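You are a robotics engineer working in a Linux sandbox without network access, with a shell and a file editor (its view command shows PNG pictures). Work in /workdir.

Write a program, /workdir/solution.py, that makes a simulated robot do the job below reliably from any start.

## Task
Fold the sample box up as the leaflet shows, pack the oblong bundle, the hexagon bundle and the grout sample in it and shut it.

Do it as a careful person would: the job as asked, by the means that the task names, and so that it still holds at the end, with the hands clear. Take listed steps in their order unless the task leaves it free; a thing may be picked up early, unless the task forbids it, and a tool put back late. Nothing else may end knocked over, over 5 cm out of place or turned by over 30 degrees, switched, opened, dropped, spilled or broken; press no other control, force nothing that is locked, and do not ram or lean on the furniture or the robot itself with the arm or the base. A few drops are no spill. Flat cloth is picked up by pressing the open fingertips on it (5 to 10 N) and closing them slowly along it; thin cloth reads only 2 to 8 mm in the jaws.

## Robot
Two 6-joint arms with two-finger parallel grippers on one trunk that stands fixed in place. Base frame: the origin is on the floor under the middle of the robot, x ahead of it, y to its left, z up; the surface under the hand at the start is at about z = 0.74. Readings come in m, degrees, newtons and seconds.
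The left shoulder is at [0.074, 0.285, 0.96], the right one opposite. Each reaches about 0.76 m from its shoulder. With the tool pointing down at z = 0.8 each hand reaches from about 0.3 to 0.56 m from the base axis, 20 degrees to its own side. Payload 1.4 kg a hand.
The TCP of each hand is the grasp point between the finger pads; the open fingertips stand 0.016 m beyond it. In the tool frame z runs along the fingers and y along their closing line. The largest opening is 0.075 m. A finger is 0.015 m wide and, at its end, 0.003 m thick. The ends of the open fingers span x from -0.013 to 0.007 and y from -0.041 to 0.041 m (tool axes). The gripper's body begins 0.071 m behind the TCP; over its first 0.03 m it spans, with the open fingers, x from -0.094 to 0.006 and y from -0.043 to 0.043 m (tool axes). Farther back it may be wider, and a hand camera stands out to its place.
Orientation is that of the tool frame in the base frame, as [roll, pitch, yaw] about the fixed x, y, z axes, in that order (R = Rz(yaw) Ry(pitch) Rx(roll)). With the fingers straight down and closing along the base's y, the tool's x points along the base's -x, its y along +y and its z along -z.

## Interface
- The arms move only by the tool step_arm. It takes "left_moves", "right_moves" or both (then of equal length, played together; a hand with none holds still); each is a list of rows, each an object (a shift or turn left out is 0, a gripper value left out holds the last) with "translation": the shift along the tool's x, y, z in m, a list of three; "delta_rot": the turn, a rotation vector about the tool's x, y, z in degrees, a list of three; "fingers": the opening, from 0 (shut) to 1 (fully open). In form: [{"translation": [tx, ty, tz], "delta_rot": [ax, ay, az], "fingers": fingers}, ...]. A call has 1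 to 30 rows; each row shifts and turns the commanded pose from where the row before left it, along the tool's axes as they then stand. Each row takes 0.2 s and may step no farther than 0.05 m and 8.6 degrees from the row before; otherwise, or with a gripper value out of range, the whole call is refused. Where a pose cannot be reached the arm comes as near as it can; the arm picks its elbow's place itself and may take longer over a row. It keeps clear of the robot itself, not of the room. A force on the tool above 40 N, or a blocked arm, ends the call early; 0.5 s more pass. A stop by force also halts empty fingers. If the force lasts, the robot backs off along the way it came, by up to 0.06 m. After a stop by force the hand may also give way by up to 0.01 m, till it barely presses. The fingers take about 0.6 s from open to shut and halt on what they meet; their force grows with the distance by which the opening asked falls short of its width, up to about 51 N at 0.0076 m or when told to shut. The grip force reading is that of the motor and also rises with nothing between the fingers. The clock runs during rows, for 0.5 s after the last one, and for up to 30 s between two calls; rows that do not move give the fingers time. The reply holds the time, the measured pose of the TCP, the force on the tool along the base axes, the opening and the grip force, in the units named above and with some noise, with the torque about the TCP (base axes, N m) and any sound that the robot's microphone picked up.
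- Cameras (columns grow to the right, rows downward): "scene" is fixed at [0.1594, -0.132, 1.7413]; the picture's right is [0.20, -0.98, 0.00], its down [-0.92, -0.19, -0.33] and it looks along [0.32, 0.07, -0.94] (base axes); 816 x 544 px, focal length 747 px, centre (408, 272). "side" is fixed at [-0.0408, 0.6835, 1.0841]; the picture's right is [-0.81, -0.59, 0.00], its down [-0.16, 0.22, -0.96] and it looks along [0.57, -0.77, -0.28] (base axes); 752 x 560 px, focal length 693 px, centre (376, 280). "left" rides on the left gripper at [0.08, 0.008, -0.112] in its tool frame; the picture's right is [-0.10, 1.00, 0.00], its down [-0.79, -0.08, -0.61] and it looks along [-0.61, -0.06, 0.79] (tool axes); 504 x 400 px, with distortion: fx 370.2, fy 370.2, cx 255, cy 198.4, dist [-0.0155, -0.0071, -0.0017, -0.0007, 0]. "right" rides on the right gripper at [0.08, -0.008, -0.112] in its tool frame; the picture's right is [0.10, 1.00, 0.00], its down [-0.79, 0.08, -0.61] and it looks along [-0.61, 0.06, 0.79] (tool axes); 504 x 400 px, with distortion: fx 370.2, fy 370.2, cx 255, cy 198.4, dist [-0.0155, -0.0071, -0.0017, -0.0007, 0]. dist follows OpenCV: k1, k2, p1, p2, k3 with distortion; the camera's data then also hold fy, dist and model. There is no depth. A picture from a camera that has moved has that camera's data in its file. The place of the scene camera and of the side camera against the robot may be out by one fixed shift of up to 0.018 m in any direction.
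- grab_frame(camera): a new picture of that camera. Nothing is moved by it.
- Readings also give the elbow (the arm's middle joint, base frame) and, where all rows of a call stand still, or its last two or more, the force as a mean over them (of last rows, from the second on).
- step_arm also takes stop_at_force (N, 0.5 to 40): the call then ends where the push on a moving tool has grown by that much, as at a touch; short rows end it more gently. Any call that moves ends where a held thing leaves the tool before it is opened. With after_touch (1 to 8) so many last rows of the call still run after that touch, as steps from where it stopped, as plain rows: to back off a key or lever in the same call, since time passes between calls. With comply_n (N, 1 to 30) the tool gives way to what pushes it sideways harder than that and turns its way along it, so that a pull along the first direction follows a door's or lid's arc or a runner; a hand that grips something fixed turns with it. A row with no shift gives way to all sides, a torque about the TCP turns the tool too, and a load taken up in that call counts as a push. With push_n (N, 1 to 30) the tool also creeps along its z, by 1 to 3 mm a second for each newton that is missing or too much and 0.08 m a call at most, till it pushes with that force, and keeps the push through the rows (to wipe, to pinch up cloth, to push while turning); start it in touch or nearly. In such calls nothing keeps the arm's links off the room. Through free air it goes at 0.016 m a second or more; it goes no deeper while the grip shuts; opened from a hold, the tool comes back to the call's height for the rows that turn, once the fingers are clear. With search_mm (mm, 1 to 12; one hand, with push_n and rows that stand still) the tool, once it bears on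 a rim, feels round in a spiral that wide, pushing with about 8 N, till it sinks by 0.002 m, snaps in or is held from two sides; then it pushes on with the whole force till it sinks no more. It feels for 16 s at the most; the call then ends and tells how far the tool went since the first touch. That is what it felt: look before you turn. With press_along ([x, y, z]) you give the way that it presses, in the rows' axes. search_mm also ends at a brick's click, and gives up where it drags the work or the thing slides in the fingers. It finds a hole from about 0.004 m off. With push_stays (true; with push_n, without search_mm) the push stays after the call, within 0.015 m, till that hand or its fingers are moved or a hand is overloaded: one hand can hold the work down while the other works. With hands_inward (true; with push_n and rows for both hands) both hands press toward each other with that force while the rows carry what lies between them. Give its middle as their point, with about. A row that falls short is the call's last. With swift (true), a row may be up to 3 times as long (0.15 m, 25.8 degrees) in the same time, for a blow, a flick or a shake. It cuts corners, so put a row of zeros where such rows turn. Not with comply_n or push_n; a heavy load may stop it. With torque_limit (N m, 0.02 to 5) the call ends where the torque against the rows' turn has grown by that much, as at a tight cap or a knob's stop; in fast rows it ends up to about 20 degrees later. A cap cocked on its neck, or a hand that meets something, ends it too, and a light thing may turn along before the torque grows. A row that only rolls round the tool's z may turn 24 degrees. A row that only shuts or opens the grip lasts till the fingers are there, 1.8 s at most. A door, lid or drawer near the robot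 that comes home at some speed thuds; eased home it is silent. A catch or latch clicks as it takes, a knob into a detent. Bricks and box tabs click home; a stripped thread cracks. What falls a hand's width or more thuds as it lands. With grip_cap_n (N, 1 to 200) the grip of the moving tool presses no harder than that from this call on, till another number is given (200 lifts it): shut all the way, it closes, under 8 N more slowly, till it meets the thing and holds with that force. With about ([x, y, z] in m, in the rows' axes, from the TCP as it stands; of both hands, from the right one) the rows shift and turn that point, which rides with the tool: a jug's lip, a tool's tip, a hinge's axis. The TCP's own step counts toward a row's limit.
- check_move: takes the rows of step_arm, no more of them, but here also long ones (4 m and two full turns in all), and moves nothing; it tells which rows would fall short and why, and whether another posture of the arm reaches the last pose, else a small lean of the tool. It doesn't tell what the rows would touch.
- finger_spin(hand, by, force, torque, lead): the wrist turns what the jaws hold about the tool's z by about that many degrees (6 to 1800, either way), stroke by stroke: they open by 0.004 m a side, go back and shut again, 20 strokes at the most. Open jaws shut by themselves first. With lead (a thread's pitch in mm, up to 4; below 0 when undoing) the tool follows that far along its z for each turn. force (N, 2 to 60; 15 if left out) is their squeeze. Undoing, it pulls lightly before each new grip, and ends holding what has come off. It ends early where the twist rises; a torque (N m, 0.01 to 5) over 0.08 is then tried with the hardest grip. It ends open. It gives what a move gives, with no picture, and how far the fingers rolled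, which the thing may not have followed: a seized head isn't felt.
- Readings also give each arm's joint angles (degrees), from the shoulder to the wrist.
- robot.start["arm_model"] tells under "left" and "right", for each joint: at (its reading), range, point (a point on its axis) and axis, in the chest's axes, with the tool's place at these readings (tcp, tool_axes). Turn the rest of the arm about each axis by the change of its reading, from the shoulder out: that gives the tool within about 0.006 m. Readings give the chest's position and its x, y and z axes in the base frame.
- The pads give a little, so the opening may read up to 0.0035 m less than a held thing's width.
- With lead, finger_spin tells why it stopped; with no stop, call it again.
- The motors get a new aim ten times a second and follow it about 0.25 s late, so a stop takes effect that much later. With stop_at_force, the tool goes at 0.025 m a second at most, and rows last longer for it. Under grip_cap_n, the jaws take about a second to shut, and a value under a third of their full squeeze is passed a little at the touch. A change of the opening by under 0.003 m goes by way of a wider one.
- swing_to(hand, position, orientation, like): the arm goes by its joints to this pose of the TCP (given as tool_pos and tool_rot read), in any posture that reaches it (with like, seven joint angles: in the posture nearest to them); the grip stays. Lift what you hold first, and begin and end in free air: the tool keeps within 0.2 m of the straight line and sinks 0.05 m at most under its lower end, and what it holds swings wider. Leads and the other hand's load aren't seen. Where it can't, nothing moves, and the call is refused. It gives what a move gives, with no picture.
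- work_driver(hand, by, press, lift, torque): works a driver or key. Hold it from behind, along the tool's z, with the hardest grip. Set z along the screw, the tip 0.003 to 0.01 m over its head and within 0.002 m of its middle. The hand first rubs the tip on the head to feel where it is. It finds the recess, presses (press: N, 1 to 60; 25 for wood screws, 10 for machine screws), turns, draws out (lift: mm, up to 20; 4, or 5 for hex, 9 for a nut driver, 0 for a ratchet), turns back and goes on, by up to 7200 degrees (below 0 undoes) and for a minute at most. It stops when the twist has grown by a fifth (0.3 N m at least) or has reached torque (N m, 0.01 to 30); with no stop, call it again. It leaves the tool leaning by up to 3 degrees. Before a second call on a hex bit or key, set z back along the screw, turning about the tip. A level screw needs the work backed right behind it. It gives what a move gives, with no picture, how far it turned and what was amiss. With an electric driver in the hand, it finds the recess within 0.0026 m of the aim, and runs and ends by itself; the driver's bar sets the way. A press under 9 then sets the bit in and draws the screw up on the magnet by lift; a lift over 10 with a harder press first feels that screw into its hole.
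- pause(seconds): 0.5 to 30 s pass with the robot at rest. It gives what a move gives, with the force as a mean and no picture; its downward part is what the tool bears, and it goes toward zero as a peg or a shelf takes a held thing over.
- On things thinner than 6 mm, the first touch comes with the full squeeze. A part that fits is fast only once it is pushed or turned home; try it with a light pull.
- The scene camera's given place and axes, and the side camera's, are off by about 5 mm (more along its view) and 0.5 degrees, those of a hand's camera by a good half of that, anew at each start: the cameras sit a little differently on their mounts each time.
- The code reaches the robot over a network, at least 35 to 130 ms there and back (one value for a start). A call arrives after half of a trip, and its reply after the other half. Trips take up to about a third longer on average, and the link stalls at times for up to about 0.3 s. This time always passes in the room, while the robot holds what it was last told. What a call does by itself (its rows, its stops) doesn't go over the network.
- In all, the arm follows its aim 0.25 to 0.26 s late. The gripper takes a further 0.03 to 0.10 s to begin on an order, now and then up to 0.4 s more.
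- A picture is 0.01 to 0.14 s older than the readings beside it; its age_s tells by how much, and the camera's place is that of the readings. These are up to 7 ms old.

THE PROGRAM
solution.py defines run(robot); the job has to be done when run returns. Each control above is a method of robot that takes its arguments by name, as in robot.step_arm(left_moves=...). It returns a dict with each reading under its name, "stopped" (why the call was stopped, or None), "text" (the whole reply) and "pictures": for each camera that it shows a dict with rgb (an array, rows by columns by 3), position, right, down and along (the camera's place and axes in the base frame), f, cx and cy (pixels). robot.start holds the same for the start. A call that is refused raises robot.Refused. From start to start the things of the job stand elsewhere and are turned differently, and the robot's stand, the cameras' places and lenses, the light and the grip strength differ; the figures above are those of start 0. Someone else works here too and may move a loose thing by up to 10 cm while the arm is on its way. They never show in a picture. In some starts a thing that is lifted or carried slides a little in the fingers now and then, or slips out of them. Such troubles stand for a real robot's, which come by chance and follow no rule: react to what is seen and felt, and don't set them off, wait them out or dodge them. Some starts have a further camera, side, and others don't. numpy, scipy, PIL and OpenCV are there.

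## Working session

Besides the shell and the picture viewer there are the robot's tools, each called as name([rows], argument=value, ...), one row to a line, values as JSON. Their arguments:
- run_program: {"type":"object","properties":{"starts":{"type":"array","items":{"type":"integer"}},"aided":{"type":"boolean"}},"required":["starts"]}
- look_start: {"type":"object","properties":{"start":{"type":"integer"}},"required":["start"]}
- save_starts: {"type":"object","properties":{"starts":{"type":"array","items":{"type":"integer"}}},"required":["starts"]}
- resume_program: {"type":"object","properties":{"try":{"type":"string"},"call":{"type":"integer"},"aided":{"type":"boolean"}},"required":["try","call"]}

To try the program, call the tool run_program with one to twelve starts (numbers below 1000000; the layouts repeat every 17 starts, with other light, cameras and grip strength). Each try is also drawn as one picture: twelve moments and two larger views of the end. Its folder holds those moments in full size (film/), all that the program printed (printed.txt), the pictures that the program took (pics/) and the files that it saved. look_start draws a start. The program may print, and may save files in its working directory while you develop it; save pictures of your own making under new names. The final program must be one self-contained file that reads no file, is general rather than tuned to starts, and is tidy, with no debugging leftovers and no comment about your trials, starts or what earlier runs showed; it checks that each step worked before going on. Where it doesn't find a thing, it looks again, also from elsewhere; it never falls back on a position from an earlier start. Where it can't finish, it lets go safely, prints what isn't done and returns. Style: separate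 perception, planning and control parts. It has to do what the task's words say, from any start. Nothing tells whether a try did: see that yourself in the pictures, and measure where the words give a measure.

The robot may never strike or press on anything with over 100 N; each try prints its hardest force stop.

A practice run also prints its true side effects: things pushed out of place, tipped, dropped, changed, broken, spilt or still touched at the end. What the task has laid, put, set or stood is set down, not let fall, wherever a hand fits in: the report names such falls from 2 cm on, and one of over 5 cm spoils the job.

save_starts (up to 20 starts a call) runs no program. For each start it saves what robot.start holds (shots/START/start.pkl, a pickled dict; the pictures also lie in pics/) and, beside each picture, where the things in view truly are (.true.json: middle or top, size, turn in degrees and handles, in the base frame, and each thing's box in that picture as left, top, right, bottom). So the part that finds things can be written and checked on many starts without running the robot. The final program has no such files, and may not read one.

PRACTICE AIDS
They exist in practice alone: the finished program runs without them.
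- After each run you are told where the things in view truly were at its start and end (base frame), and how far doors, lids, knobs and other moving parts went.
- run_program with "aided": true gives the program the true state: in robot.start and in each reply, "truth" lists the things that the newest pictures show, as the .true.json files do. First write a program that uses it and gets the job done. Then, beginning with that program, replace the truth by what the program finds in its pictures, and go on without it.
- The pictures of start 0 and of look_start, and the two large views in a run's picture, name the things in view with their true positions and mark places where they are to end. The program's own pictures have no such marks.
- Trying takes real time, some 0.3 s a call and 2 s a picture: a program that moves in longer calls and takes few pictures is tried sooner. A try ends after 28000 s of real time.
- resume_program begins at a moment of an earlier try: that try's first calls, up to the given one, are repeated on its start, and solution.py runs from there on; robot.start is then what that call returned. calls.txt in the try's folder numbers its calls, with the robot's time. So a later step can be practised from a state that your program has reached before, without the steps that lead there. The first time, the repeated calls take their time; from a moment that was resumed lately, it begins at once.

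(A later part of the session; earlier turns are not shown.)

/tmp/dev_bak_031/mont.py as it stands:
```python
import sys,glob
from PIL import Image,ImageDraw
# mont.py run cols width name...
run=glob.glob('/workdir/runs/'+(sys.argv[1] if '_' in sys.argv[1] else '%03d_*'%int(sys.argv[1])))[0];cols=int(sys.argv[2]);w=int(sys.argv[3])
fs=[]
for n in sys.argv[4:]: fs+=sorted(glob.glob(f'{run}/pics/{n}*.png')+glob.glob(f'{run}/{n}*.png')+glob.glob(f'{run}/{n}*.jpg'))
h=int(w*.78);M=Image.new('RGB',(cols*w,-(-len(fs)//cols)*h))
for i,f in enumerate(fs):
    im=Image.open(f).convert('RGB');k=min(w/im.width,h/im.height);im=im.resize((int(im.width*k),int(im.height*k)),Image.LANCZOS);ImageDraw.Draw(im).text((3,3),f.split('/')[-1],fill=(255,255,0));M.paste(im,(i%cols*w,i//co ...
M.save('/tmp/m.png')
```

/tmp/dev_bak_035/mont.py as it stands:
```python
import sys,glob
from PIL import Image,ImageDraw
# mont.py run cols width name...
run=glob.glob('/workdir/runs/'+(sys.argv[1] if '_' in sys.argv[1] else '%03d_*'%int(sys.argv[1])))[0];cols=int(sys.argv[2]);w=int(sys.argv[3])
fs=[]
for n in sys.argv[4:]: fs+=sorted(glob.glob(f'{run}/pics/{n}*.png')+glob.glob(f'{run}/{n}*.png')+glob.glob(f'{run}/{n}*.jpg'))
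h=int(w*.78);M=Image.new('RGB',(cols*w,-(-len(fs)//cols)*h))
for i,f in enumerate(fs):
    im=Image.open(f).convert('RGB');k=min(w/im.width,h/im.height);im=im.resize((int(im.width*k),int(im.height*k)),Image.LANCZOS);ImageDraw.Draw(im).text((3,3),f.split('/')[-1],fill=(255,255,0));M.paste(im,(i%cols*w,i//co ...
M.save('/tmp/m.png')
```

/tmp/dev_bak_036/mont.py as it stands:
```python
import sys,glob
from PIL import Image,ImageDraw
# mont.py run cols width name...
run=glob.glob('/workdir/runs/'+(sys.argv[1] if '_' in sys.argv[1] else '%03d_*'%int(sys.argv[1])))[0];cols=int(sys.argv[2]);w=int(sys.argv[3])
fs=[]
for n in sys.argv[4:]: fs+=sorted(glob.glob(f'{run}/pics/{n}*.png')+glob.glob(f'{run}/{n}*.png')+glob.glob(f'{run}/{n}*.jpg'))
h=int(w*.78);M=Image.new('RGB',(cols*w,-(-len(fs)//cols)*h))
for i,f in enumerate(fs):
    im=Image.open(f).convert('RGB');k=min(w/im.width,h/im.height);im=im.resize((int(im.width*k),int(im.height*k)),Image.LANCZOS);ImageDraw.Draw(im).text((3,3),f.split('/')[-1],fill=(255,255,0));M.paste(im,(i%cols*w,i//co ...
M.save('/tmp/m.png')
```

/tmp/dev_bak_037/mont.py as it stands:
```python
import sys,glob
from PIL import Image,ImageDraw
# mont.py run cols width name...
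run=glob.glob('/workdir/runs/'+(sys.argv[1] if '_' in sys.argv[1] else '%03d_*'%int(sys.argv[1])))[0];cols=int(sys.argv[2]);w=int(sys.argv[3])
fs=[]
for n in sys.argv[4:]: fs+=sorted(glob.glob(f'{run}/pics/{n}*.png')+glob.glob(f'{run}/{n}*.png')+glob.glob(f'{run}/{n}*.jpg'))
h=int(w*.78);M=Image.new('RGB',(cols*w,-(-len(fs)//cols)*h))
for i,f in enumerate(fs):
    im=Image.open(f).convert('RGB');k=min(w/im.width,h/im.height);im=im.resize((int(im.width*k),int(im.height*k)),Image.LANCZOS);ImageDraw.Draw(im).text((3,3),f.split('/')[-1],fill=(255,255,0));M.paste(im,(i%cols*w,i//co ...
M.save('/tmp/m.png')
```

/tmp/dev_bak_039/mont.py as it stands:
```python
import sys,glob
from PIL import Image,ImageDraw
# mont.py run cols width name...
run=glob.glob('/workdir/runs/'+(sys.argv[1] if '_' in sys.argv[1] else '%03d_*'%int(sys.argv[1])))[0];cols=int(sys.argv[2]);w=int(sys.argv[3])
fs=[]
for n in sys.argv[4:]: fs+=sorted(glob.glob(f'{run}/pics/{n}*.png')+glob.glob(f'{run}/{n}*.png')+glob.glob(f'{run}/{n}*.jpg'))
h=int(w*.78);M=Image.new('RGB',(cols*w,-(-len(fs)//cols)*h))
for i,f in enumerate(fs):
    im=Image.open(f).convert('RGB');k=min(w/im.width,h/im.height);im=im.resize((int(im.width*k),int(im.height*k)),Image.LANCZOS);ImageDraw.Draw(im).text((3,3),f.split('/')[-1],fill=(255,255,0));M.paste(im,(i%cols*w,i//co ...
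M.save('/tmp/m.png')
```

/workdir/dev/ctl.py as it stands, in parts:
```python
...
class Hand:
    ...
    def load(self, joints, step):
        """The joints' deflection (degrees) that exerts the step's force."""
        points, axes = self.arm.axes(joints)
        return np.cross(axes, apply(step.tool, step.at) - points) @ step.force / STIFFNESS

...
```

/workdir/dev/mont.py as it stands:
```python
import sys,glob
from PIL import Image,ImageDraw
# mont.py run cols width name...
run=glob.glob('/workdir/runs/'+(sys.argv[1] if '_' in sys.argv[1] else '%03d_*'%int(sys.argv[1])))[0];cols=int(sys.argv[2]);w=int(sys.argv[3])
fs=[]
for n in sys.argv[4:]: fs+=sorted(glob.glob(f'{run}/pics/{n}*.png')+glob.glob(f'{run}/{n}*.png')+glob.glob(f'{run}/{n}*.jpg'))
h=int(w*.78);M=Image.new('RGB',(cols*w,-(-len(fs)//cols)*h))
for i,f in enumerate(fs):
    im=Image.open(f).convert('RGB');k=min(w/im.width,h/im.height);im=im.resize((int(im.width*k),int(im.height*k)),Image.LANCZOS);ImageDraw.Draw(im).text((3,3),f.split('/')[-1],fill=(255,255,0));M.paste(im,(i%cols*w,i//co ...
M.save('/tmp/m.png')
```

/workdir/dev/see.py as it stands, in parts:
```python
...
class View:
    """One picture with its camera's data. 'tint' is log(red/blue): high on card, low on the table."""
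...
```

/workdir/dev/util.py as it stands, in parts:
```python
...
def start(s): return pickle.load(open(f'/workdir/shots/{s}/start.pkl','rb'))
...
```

View /tmp/m.png

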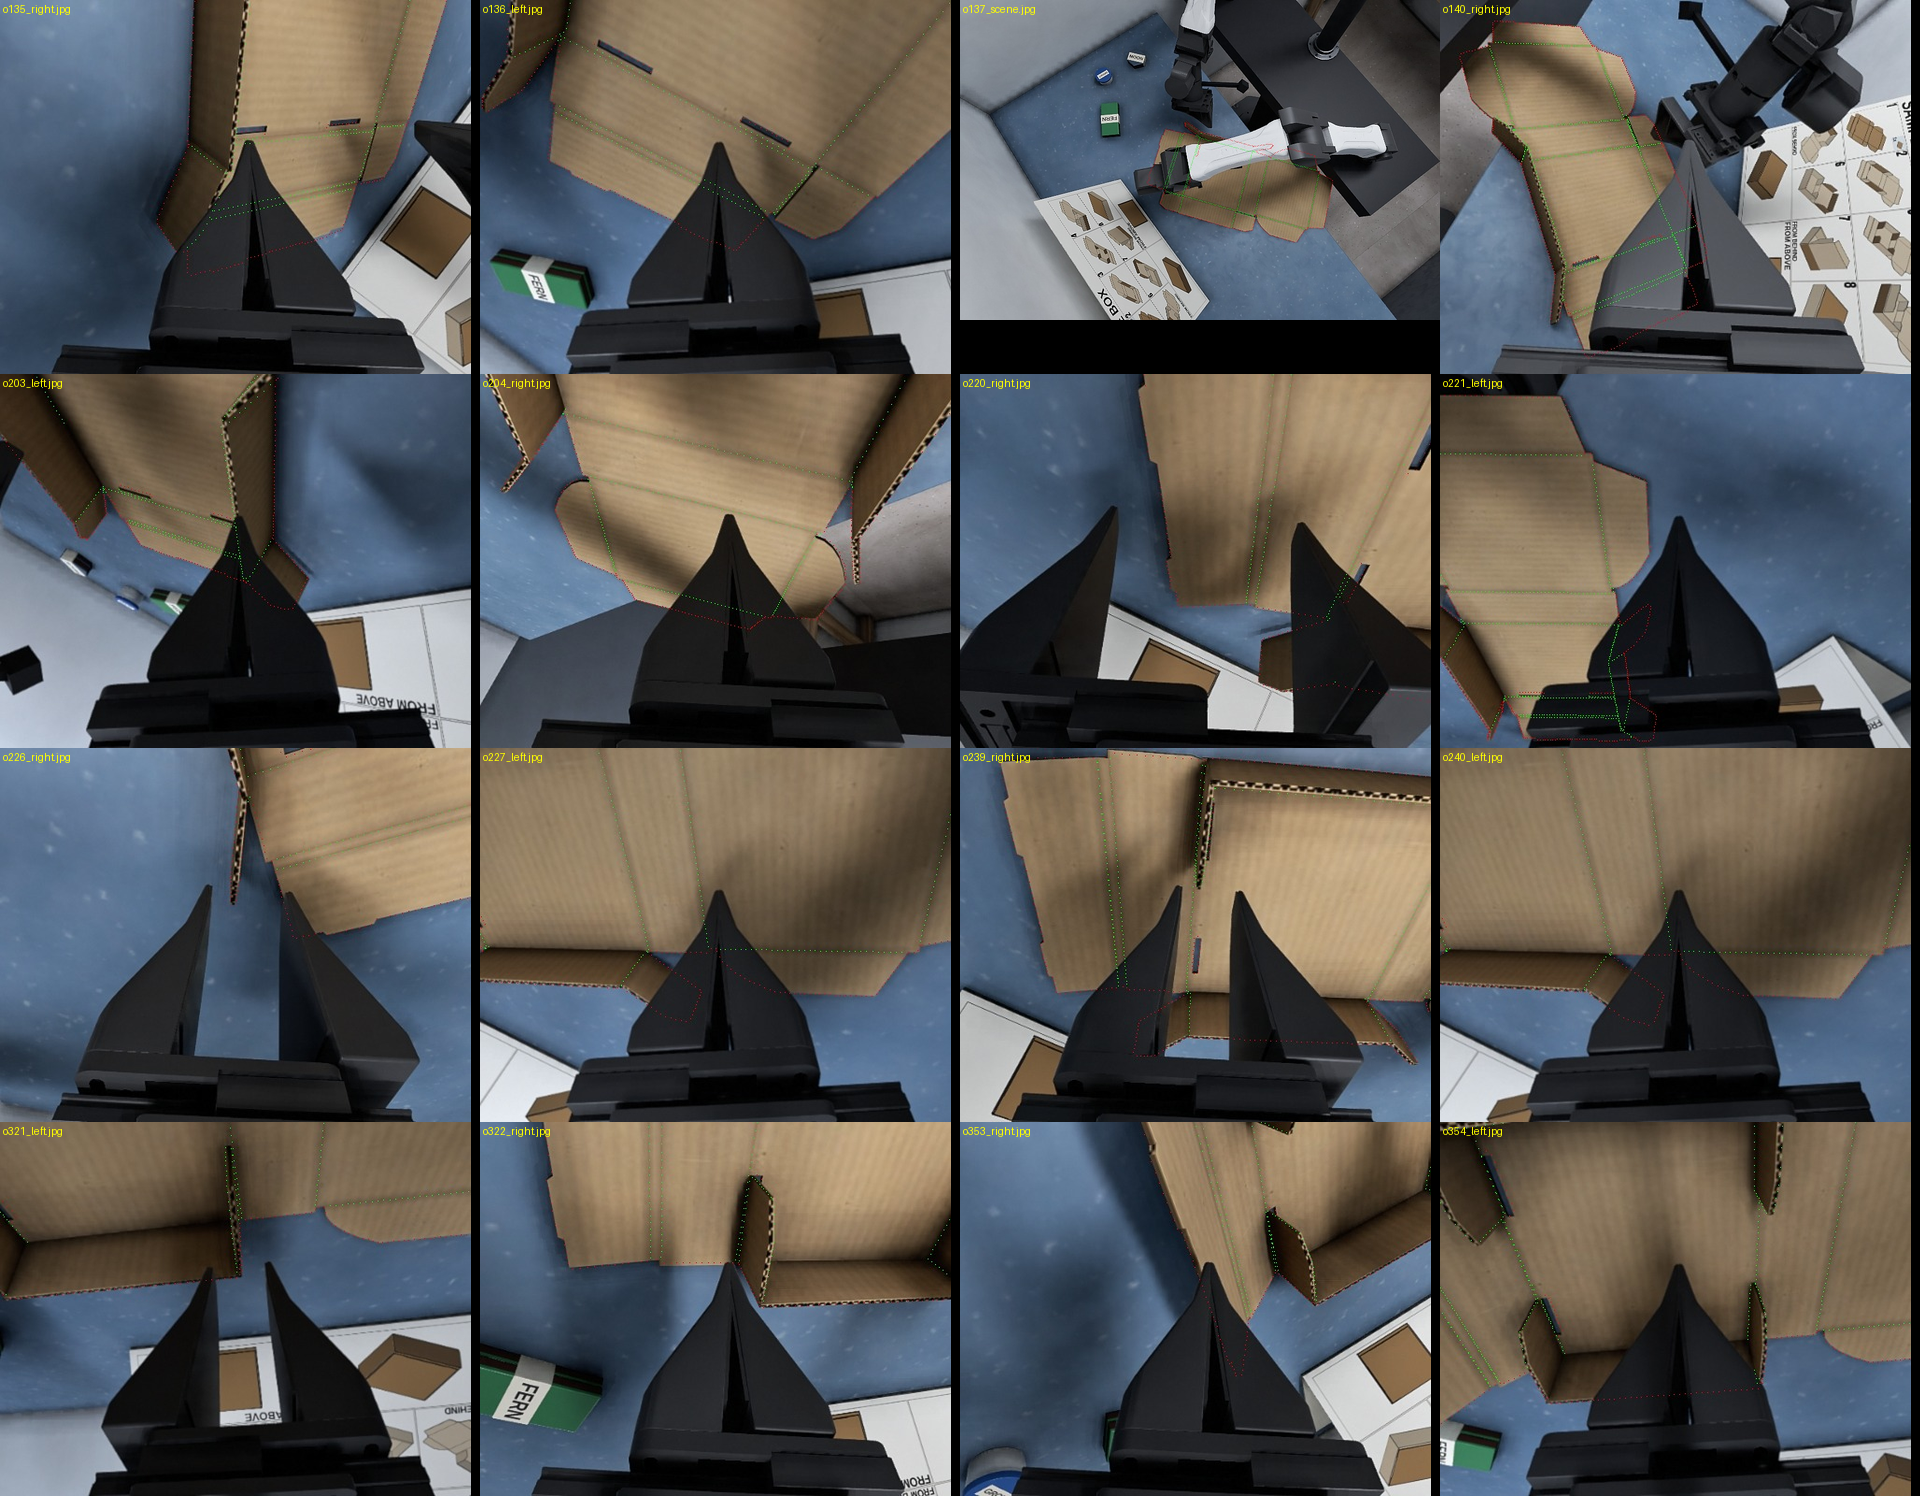

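```bash
cd /workdir; python3 dev/mont.py 040_start8 4 480 o358 o406 o437 o438 o482 o483 o576 o615 o636 o637 o679 o680 o818 o819 o888 o991; cp /tmp/m.png /tmp/m1.png
cat > /tmp/z.py <<'E'
import sys,glob,pickle,numpy as np,cv2
ims=[]
for r,n in (('040_start8',241),('040_start8',355),('040_start8',617),('040_start8',764),('040_start11',None),('039_start15',None)):
    fs=sorted(glob.glob(f'/workdir/runs/{r}/v*_scene.pkl'))
    f=f'/workdir/runs/{r}/v{n:03d}_scene.pkl' if n else fs[7]
    d=pickle.load(open(f,'rb'));v=d['view'];t=d['after'][0]
    G=v['given'];p=(np.array([t[0]/1000,t[1]/1000+0.03,.74])-G[:3,3])@G[:3,:3];c=(p[:2]/p[2]*v['f']+v['centre']).astype(int)
    im=cv2.getRectSubPix(v['rgb'],(320,250),tuple(map(float,c)));ims.append(cv2.resize(im,None,fx=2,fy=2,interpolation=cv2.INTER_CUBIC))
cv2.imwrite('/tmp/m2.png',np.vstack([np.hstack(ims[:3]),np.hstack(ims[3:])])[...,::-1])
E
python3 /tmp/z.py
```

```text
(no output)
```

View /tmp/m1.png

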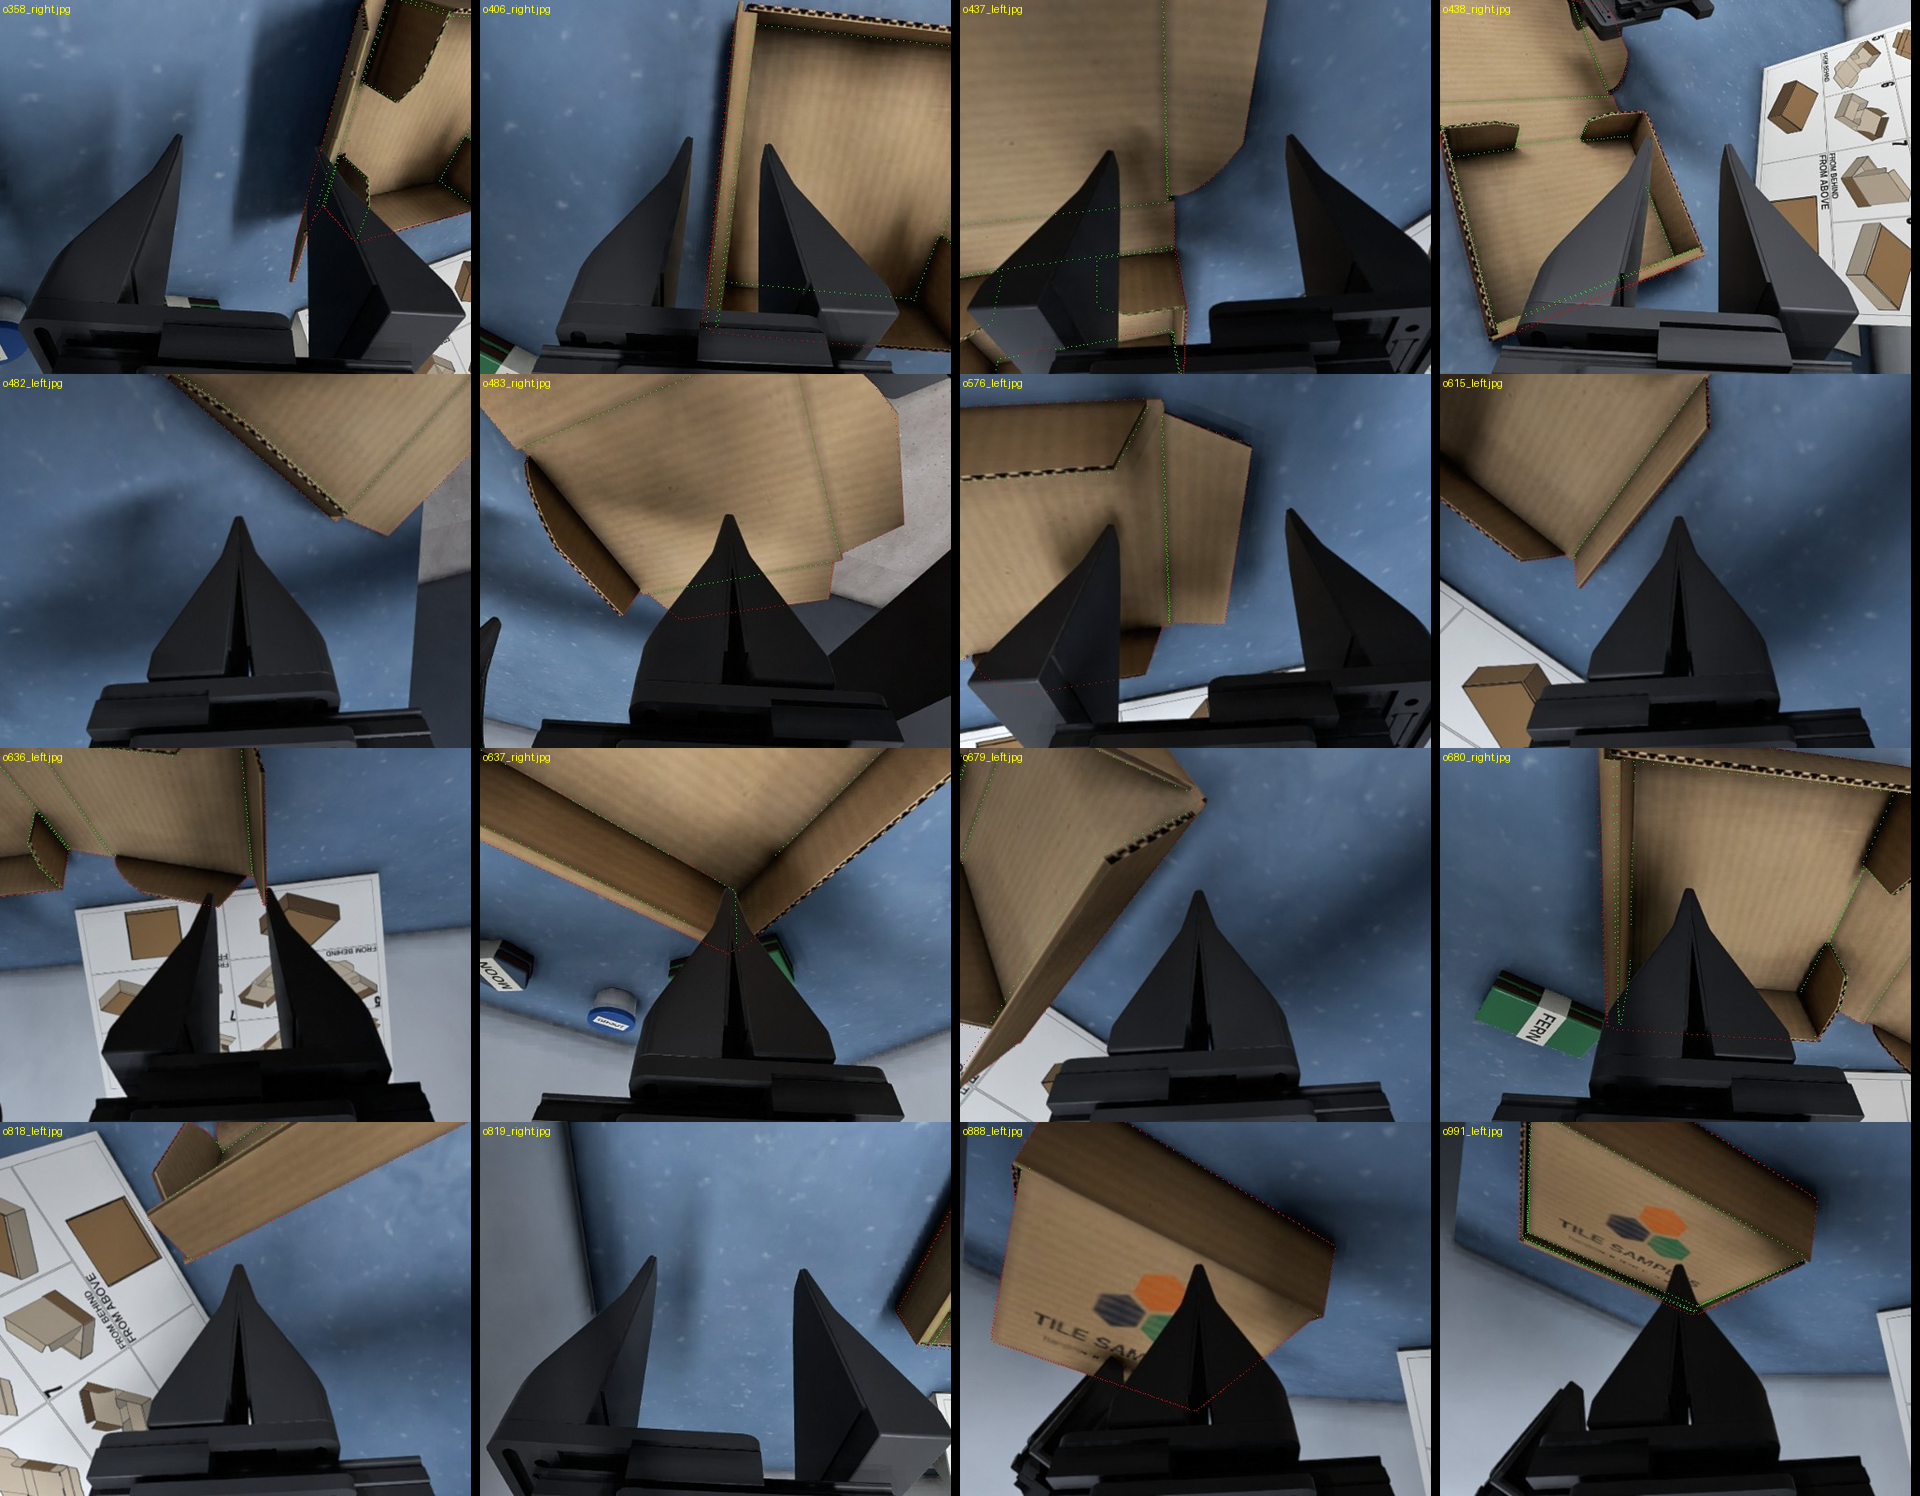

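View /tmp/m2.png

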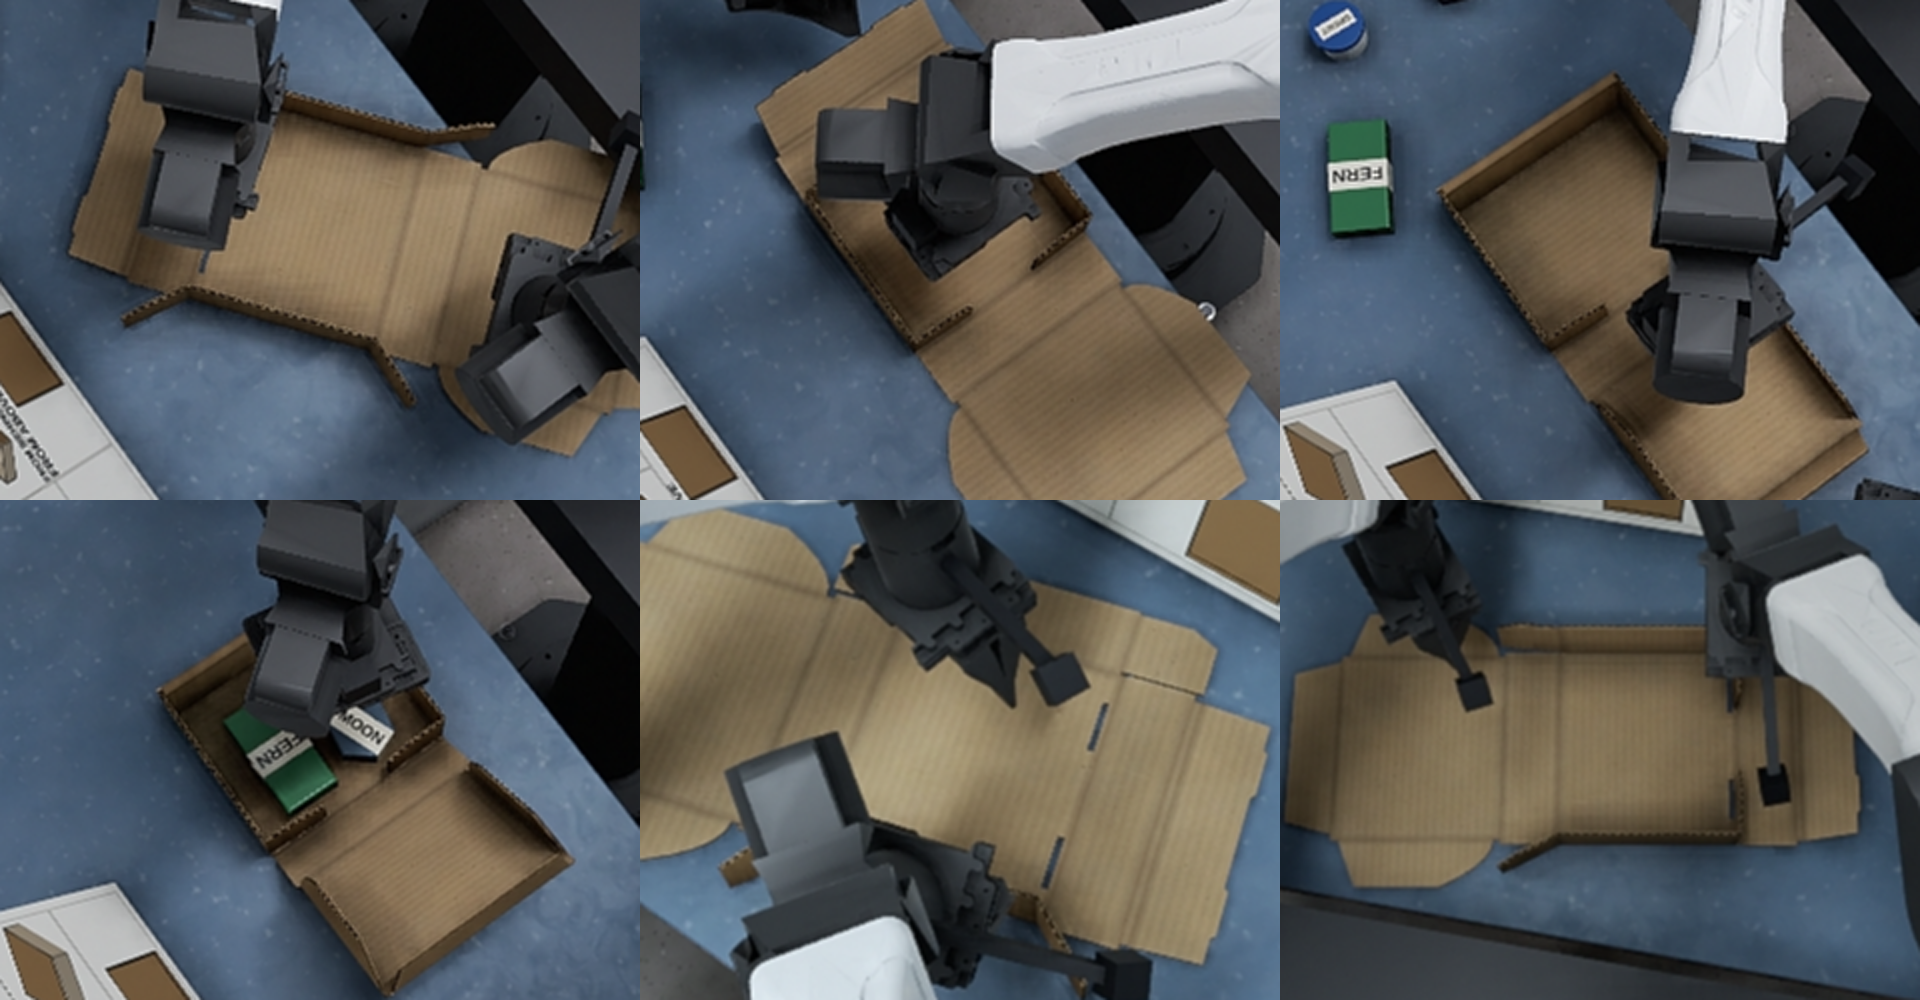

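```bash
cd /workdir; cat dev/util.py; cat > /tmp/z.py <<'E'
import sys;sys.path.insert(0,'/workdir/dev')
from off import *
def ld(r,n,cam='*'):
    f=sorted(glob.glob(f'/workdir/runs/{r}/v{n}_{cam}.pkl'))
    f=f[len(f)//2];d=pickle.load(open(f,'rb'));v=d['view'];G=v['given']
    pic=dict(rgb=v['rgb'],right=G[:3,0],down=G[:3,1],along=G[:3,2],position=G[:3,3],f=v['f'],fy=v['focal'][1],cx=v['centre'][0]+.5,cy=v['centre'][1]+.5,dist=v['dist'])
    cast=View(v['name'],start(int(r.split('start')[1])%17)['pictures'][v['name']]).cast()
    return View(v['name'],pic,v['joints'],cast),d
out=[]
for r,n,c in (('040_start8','239','*'),('040_start8','354','*'),('040_start8','438','*'),('040_start8','355','*'),('039_start15','2*','scene'),('040_start11','2*','left'),('039_start0','4*','right'),('040_start1','3*','scene')):
    v,d=ld(r,n,c)
    k=np.ones((9,9) if v.name!='scene' else (5,5),np.uint8)
    red=np.log(cv2.GaussianBlur(v.rgb[...,0].astype(np.float32),(0,0),0.5)+25)
    closed=cv2.morphologyEx(red,cv2.MORPH_CLOSE,k)
    card=cv2.morphologyEx(np.uint8(v.tint>0.2),cv2.MORPH_CLOSE,k)
    fl=(closed-red)*card
    kind=np.where(card,1,-1.0*((v.tint<-0.15)|(v.light>4.6)&(v.tint<.12)))
    ims=[v.rgb,np.dstack([np.clip(fl*500,0,255),80+80*kind,80+80*kind]).astype(np.uint8)]
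    if v.name=='scene':
        t=d['after'][0];G=v.given;p=(np.array([t[0]/1000,t[1]/1000+0.03,.74])-G[:3,3])@G[:3,:3];c=(p[:2]/p[2]*v.f+v.centre)
        ims=[cv2.resize(cv2.getRectSubPix(im,(336,266),tuple(map(float,c))),(504,400)) for im in ims]
    out.append(np.hstack([cv2.resize(i,(480,380)) for i in ims]))
cv2.imwrite('/tmp/m.png',np.vstack([np.hstack(out[i:i+2]) for i in range(0,8,2)])[...,::-1])
E
python3 /tmp/z.py
```

```text
import json,pickle,numpy as np,cv2
from PIL import Image
def start(s): return pickle.load(open(f'/workdir/shots/{s}/start.pkl','rb'))
def truth(s):
    T={}
    for c in ['scene','left','right','side']:
        try:
            for t in json.load(open(f'/workdir/shots/{s}/pics/000_{c}.true.json'))['things']: T[t['name']]=t
        except Exception as e: pass
    return T
def proj(p,P):
    P=np.asarray(P,float)-np.array(p['position'])
    x=P@np.array(p['right']);y=P@np.array(p['down']);z=P@np.array(p['along'])
    x=x/z;y=y/z
    if 'dist' in p:
        k1,k2,p1,p2,k3=p['dist'];r=x*x+y*y;g=1+k1*r+k2*r*r+k3*r**3
        x,y=x*g+2*p1*x*y+p2*(r+2*x*x),y*g+p1*(r+2*y*y)+2*p2*x*y
    return np.stack([p['f']*x+p['cx'],p.get('fy',p['f'])*y+p['cy']],-1)
def ortho(p,c,yaw,ext,res=0.0005,z=0.743):
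    u=np.arange(ext[0],ext[1],res);v=np.arange(ext[3],ext[2],-res)
    U,V=np.meshgrid(u,v);a=np.radians(yaw)
    P=np.stack([c[0]+U*np.cos(a)-V*np.sin(a),c[1]+U*np.sin(a)+V*np.cos(a),np.full(U.shape,z)],-1)
    q=proj(p,P).astype(np.float32)
    return cv2.remap(p['rgb'],q[...,0],q[...,1],cv2.INTER_CUBIC)
```

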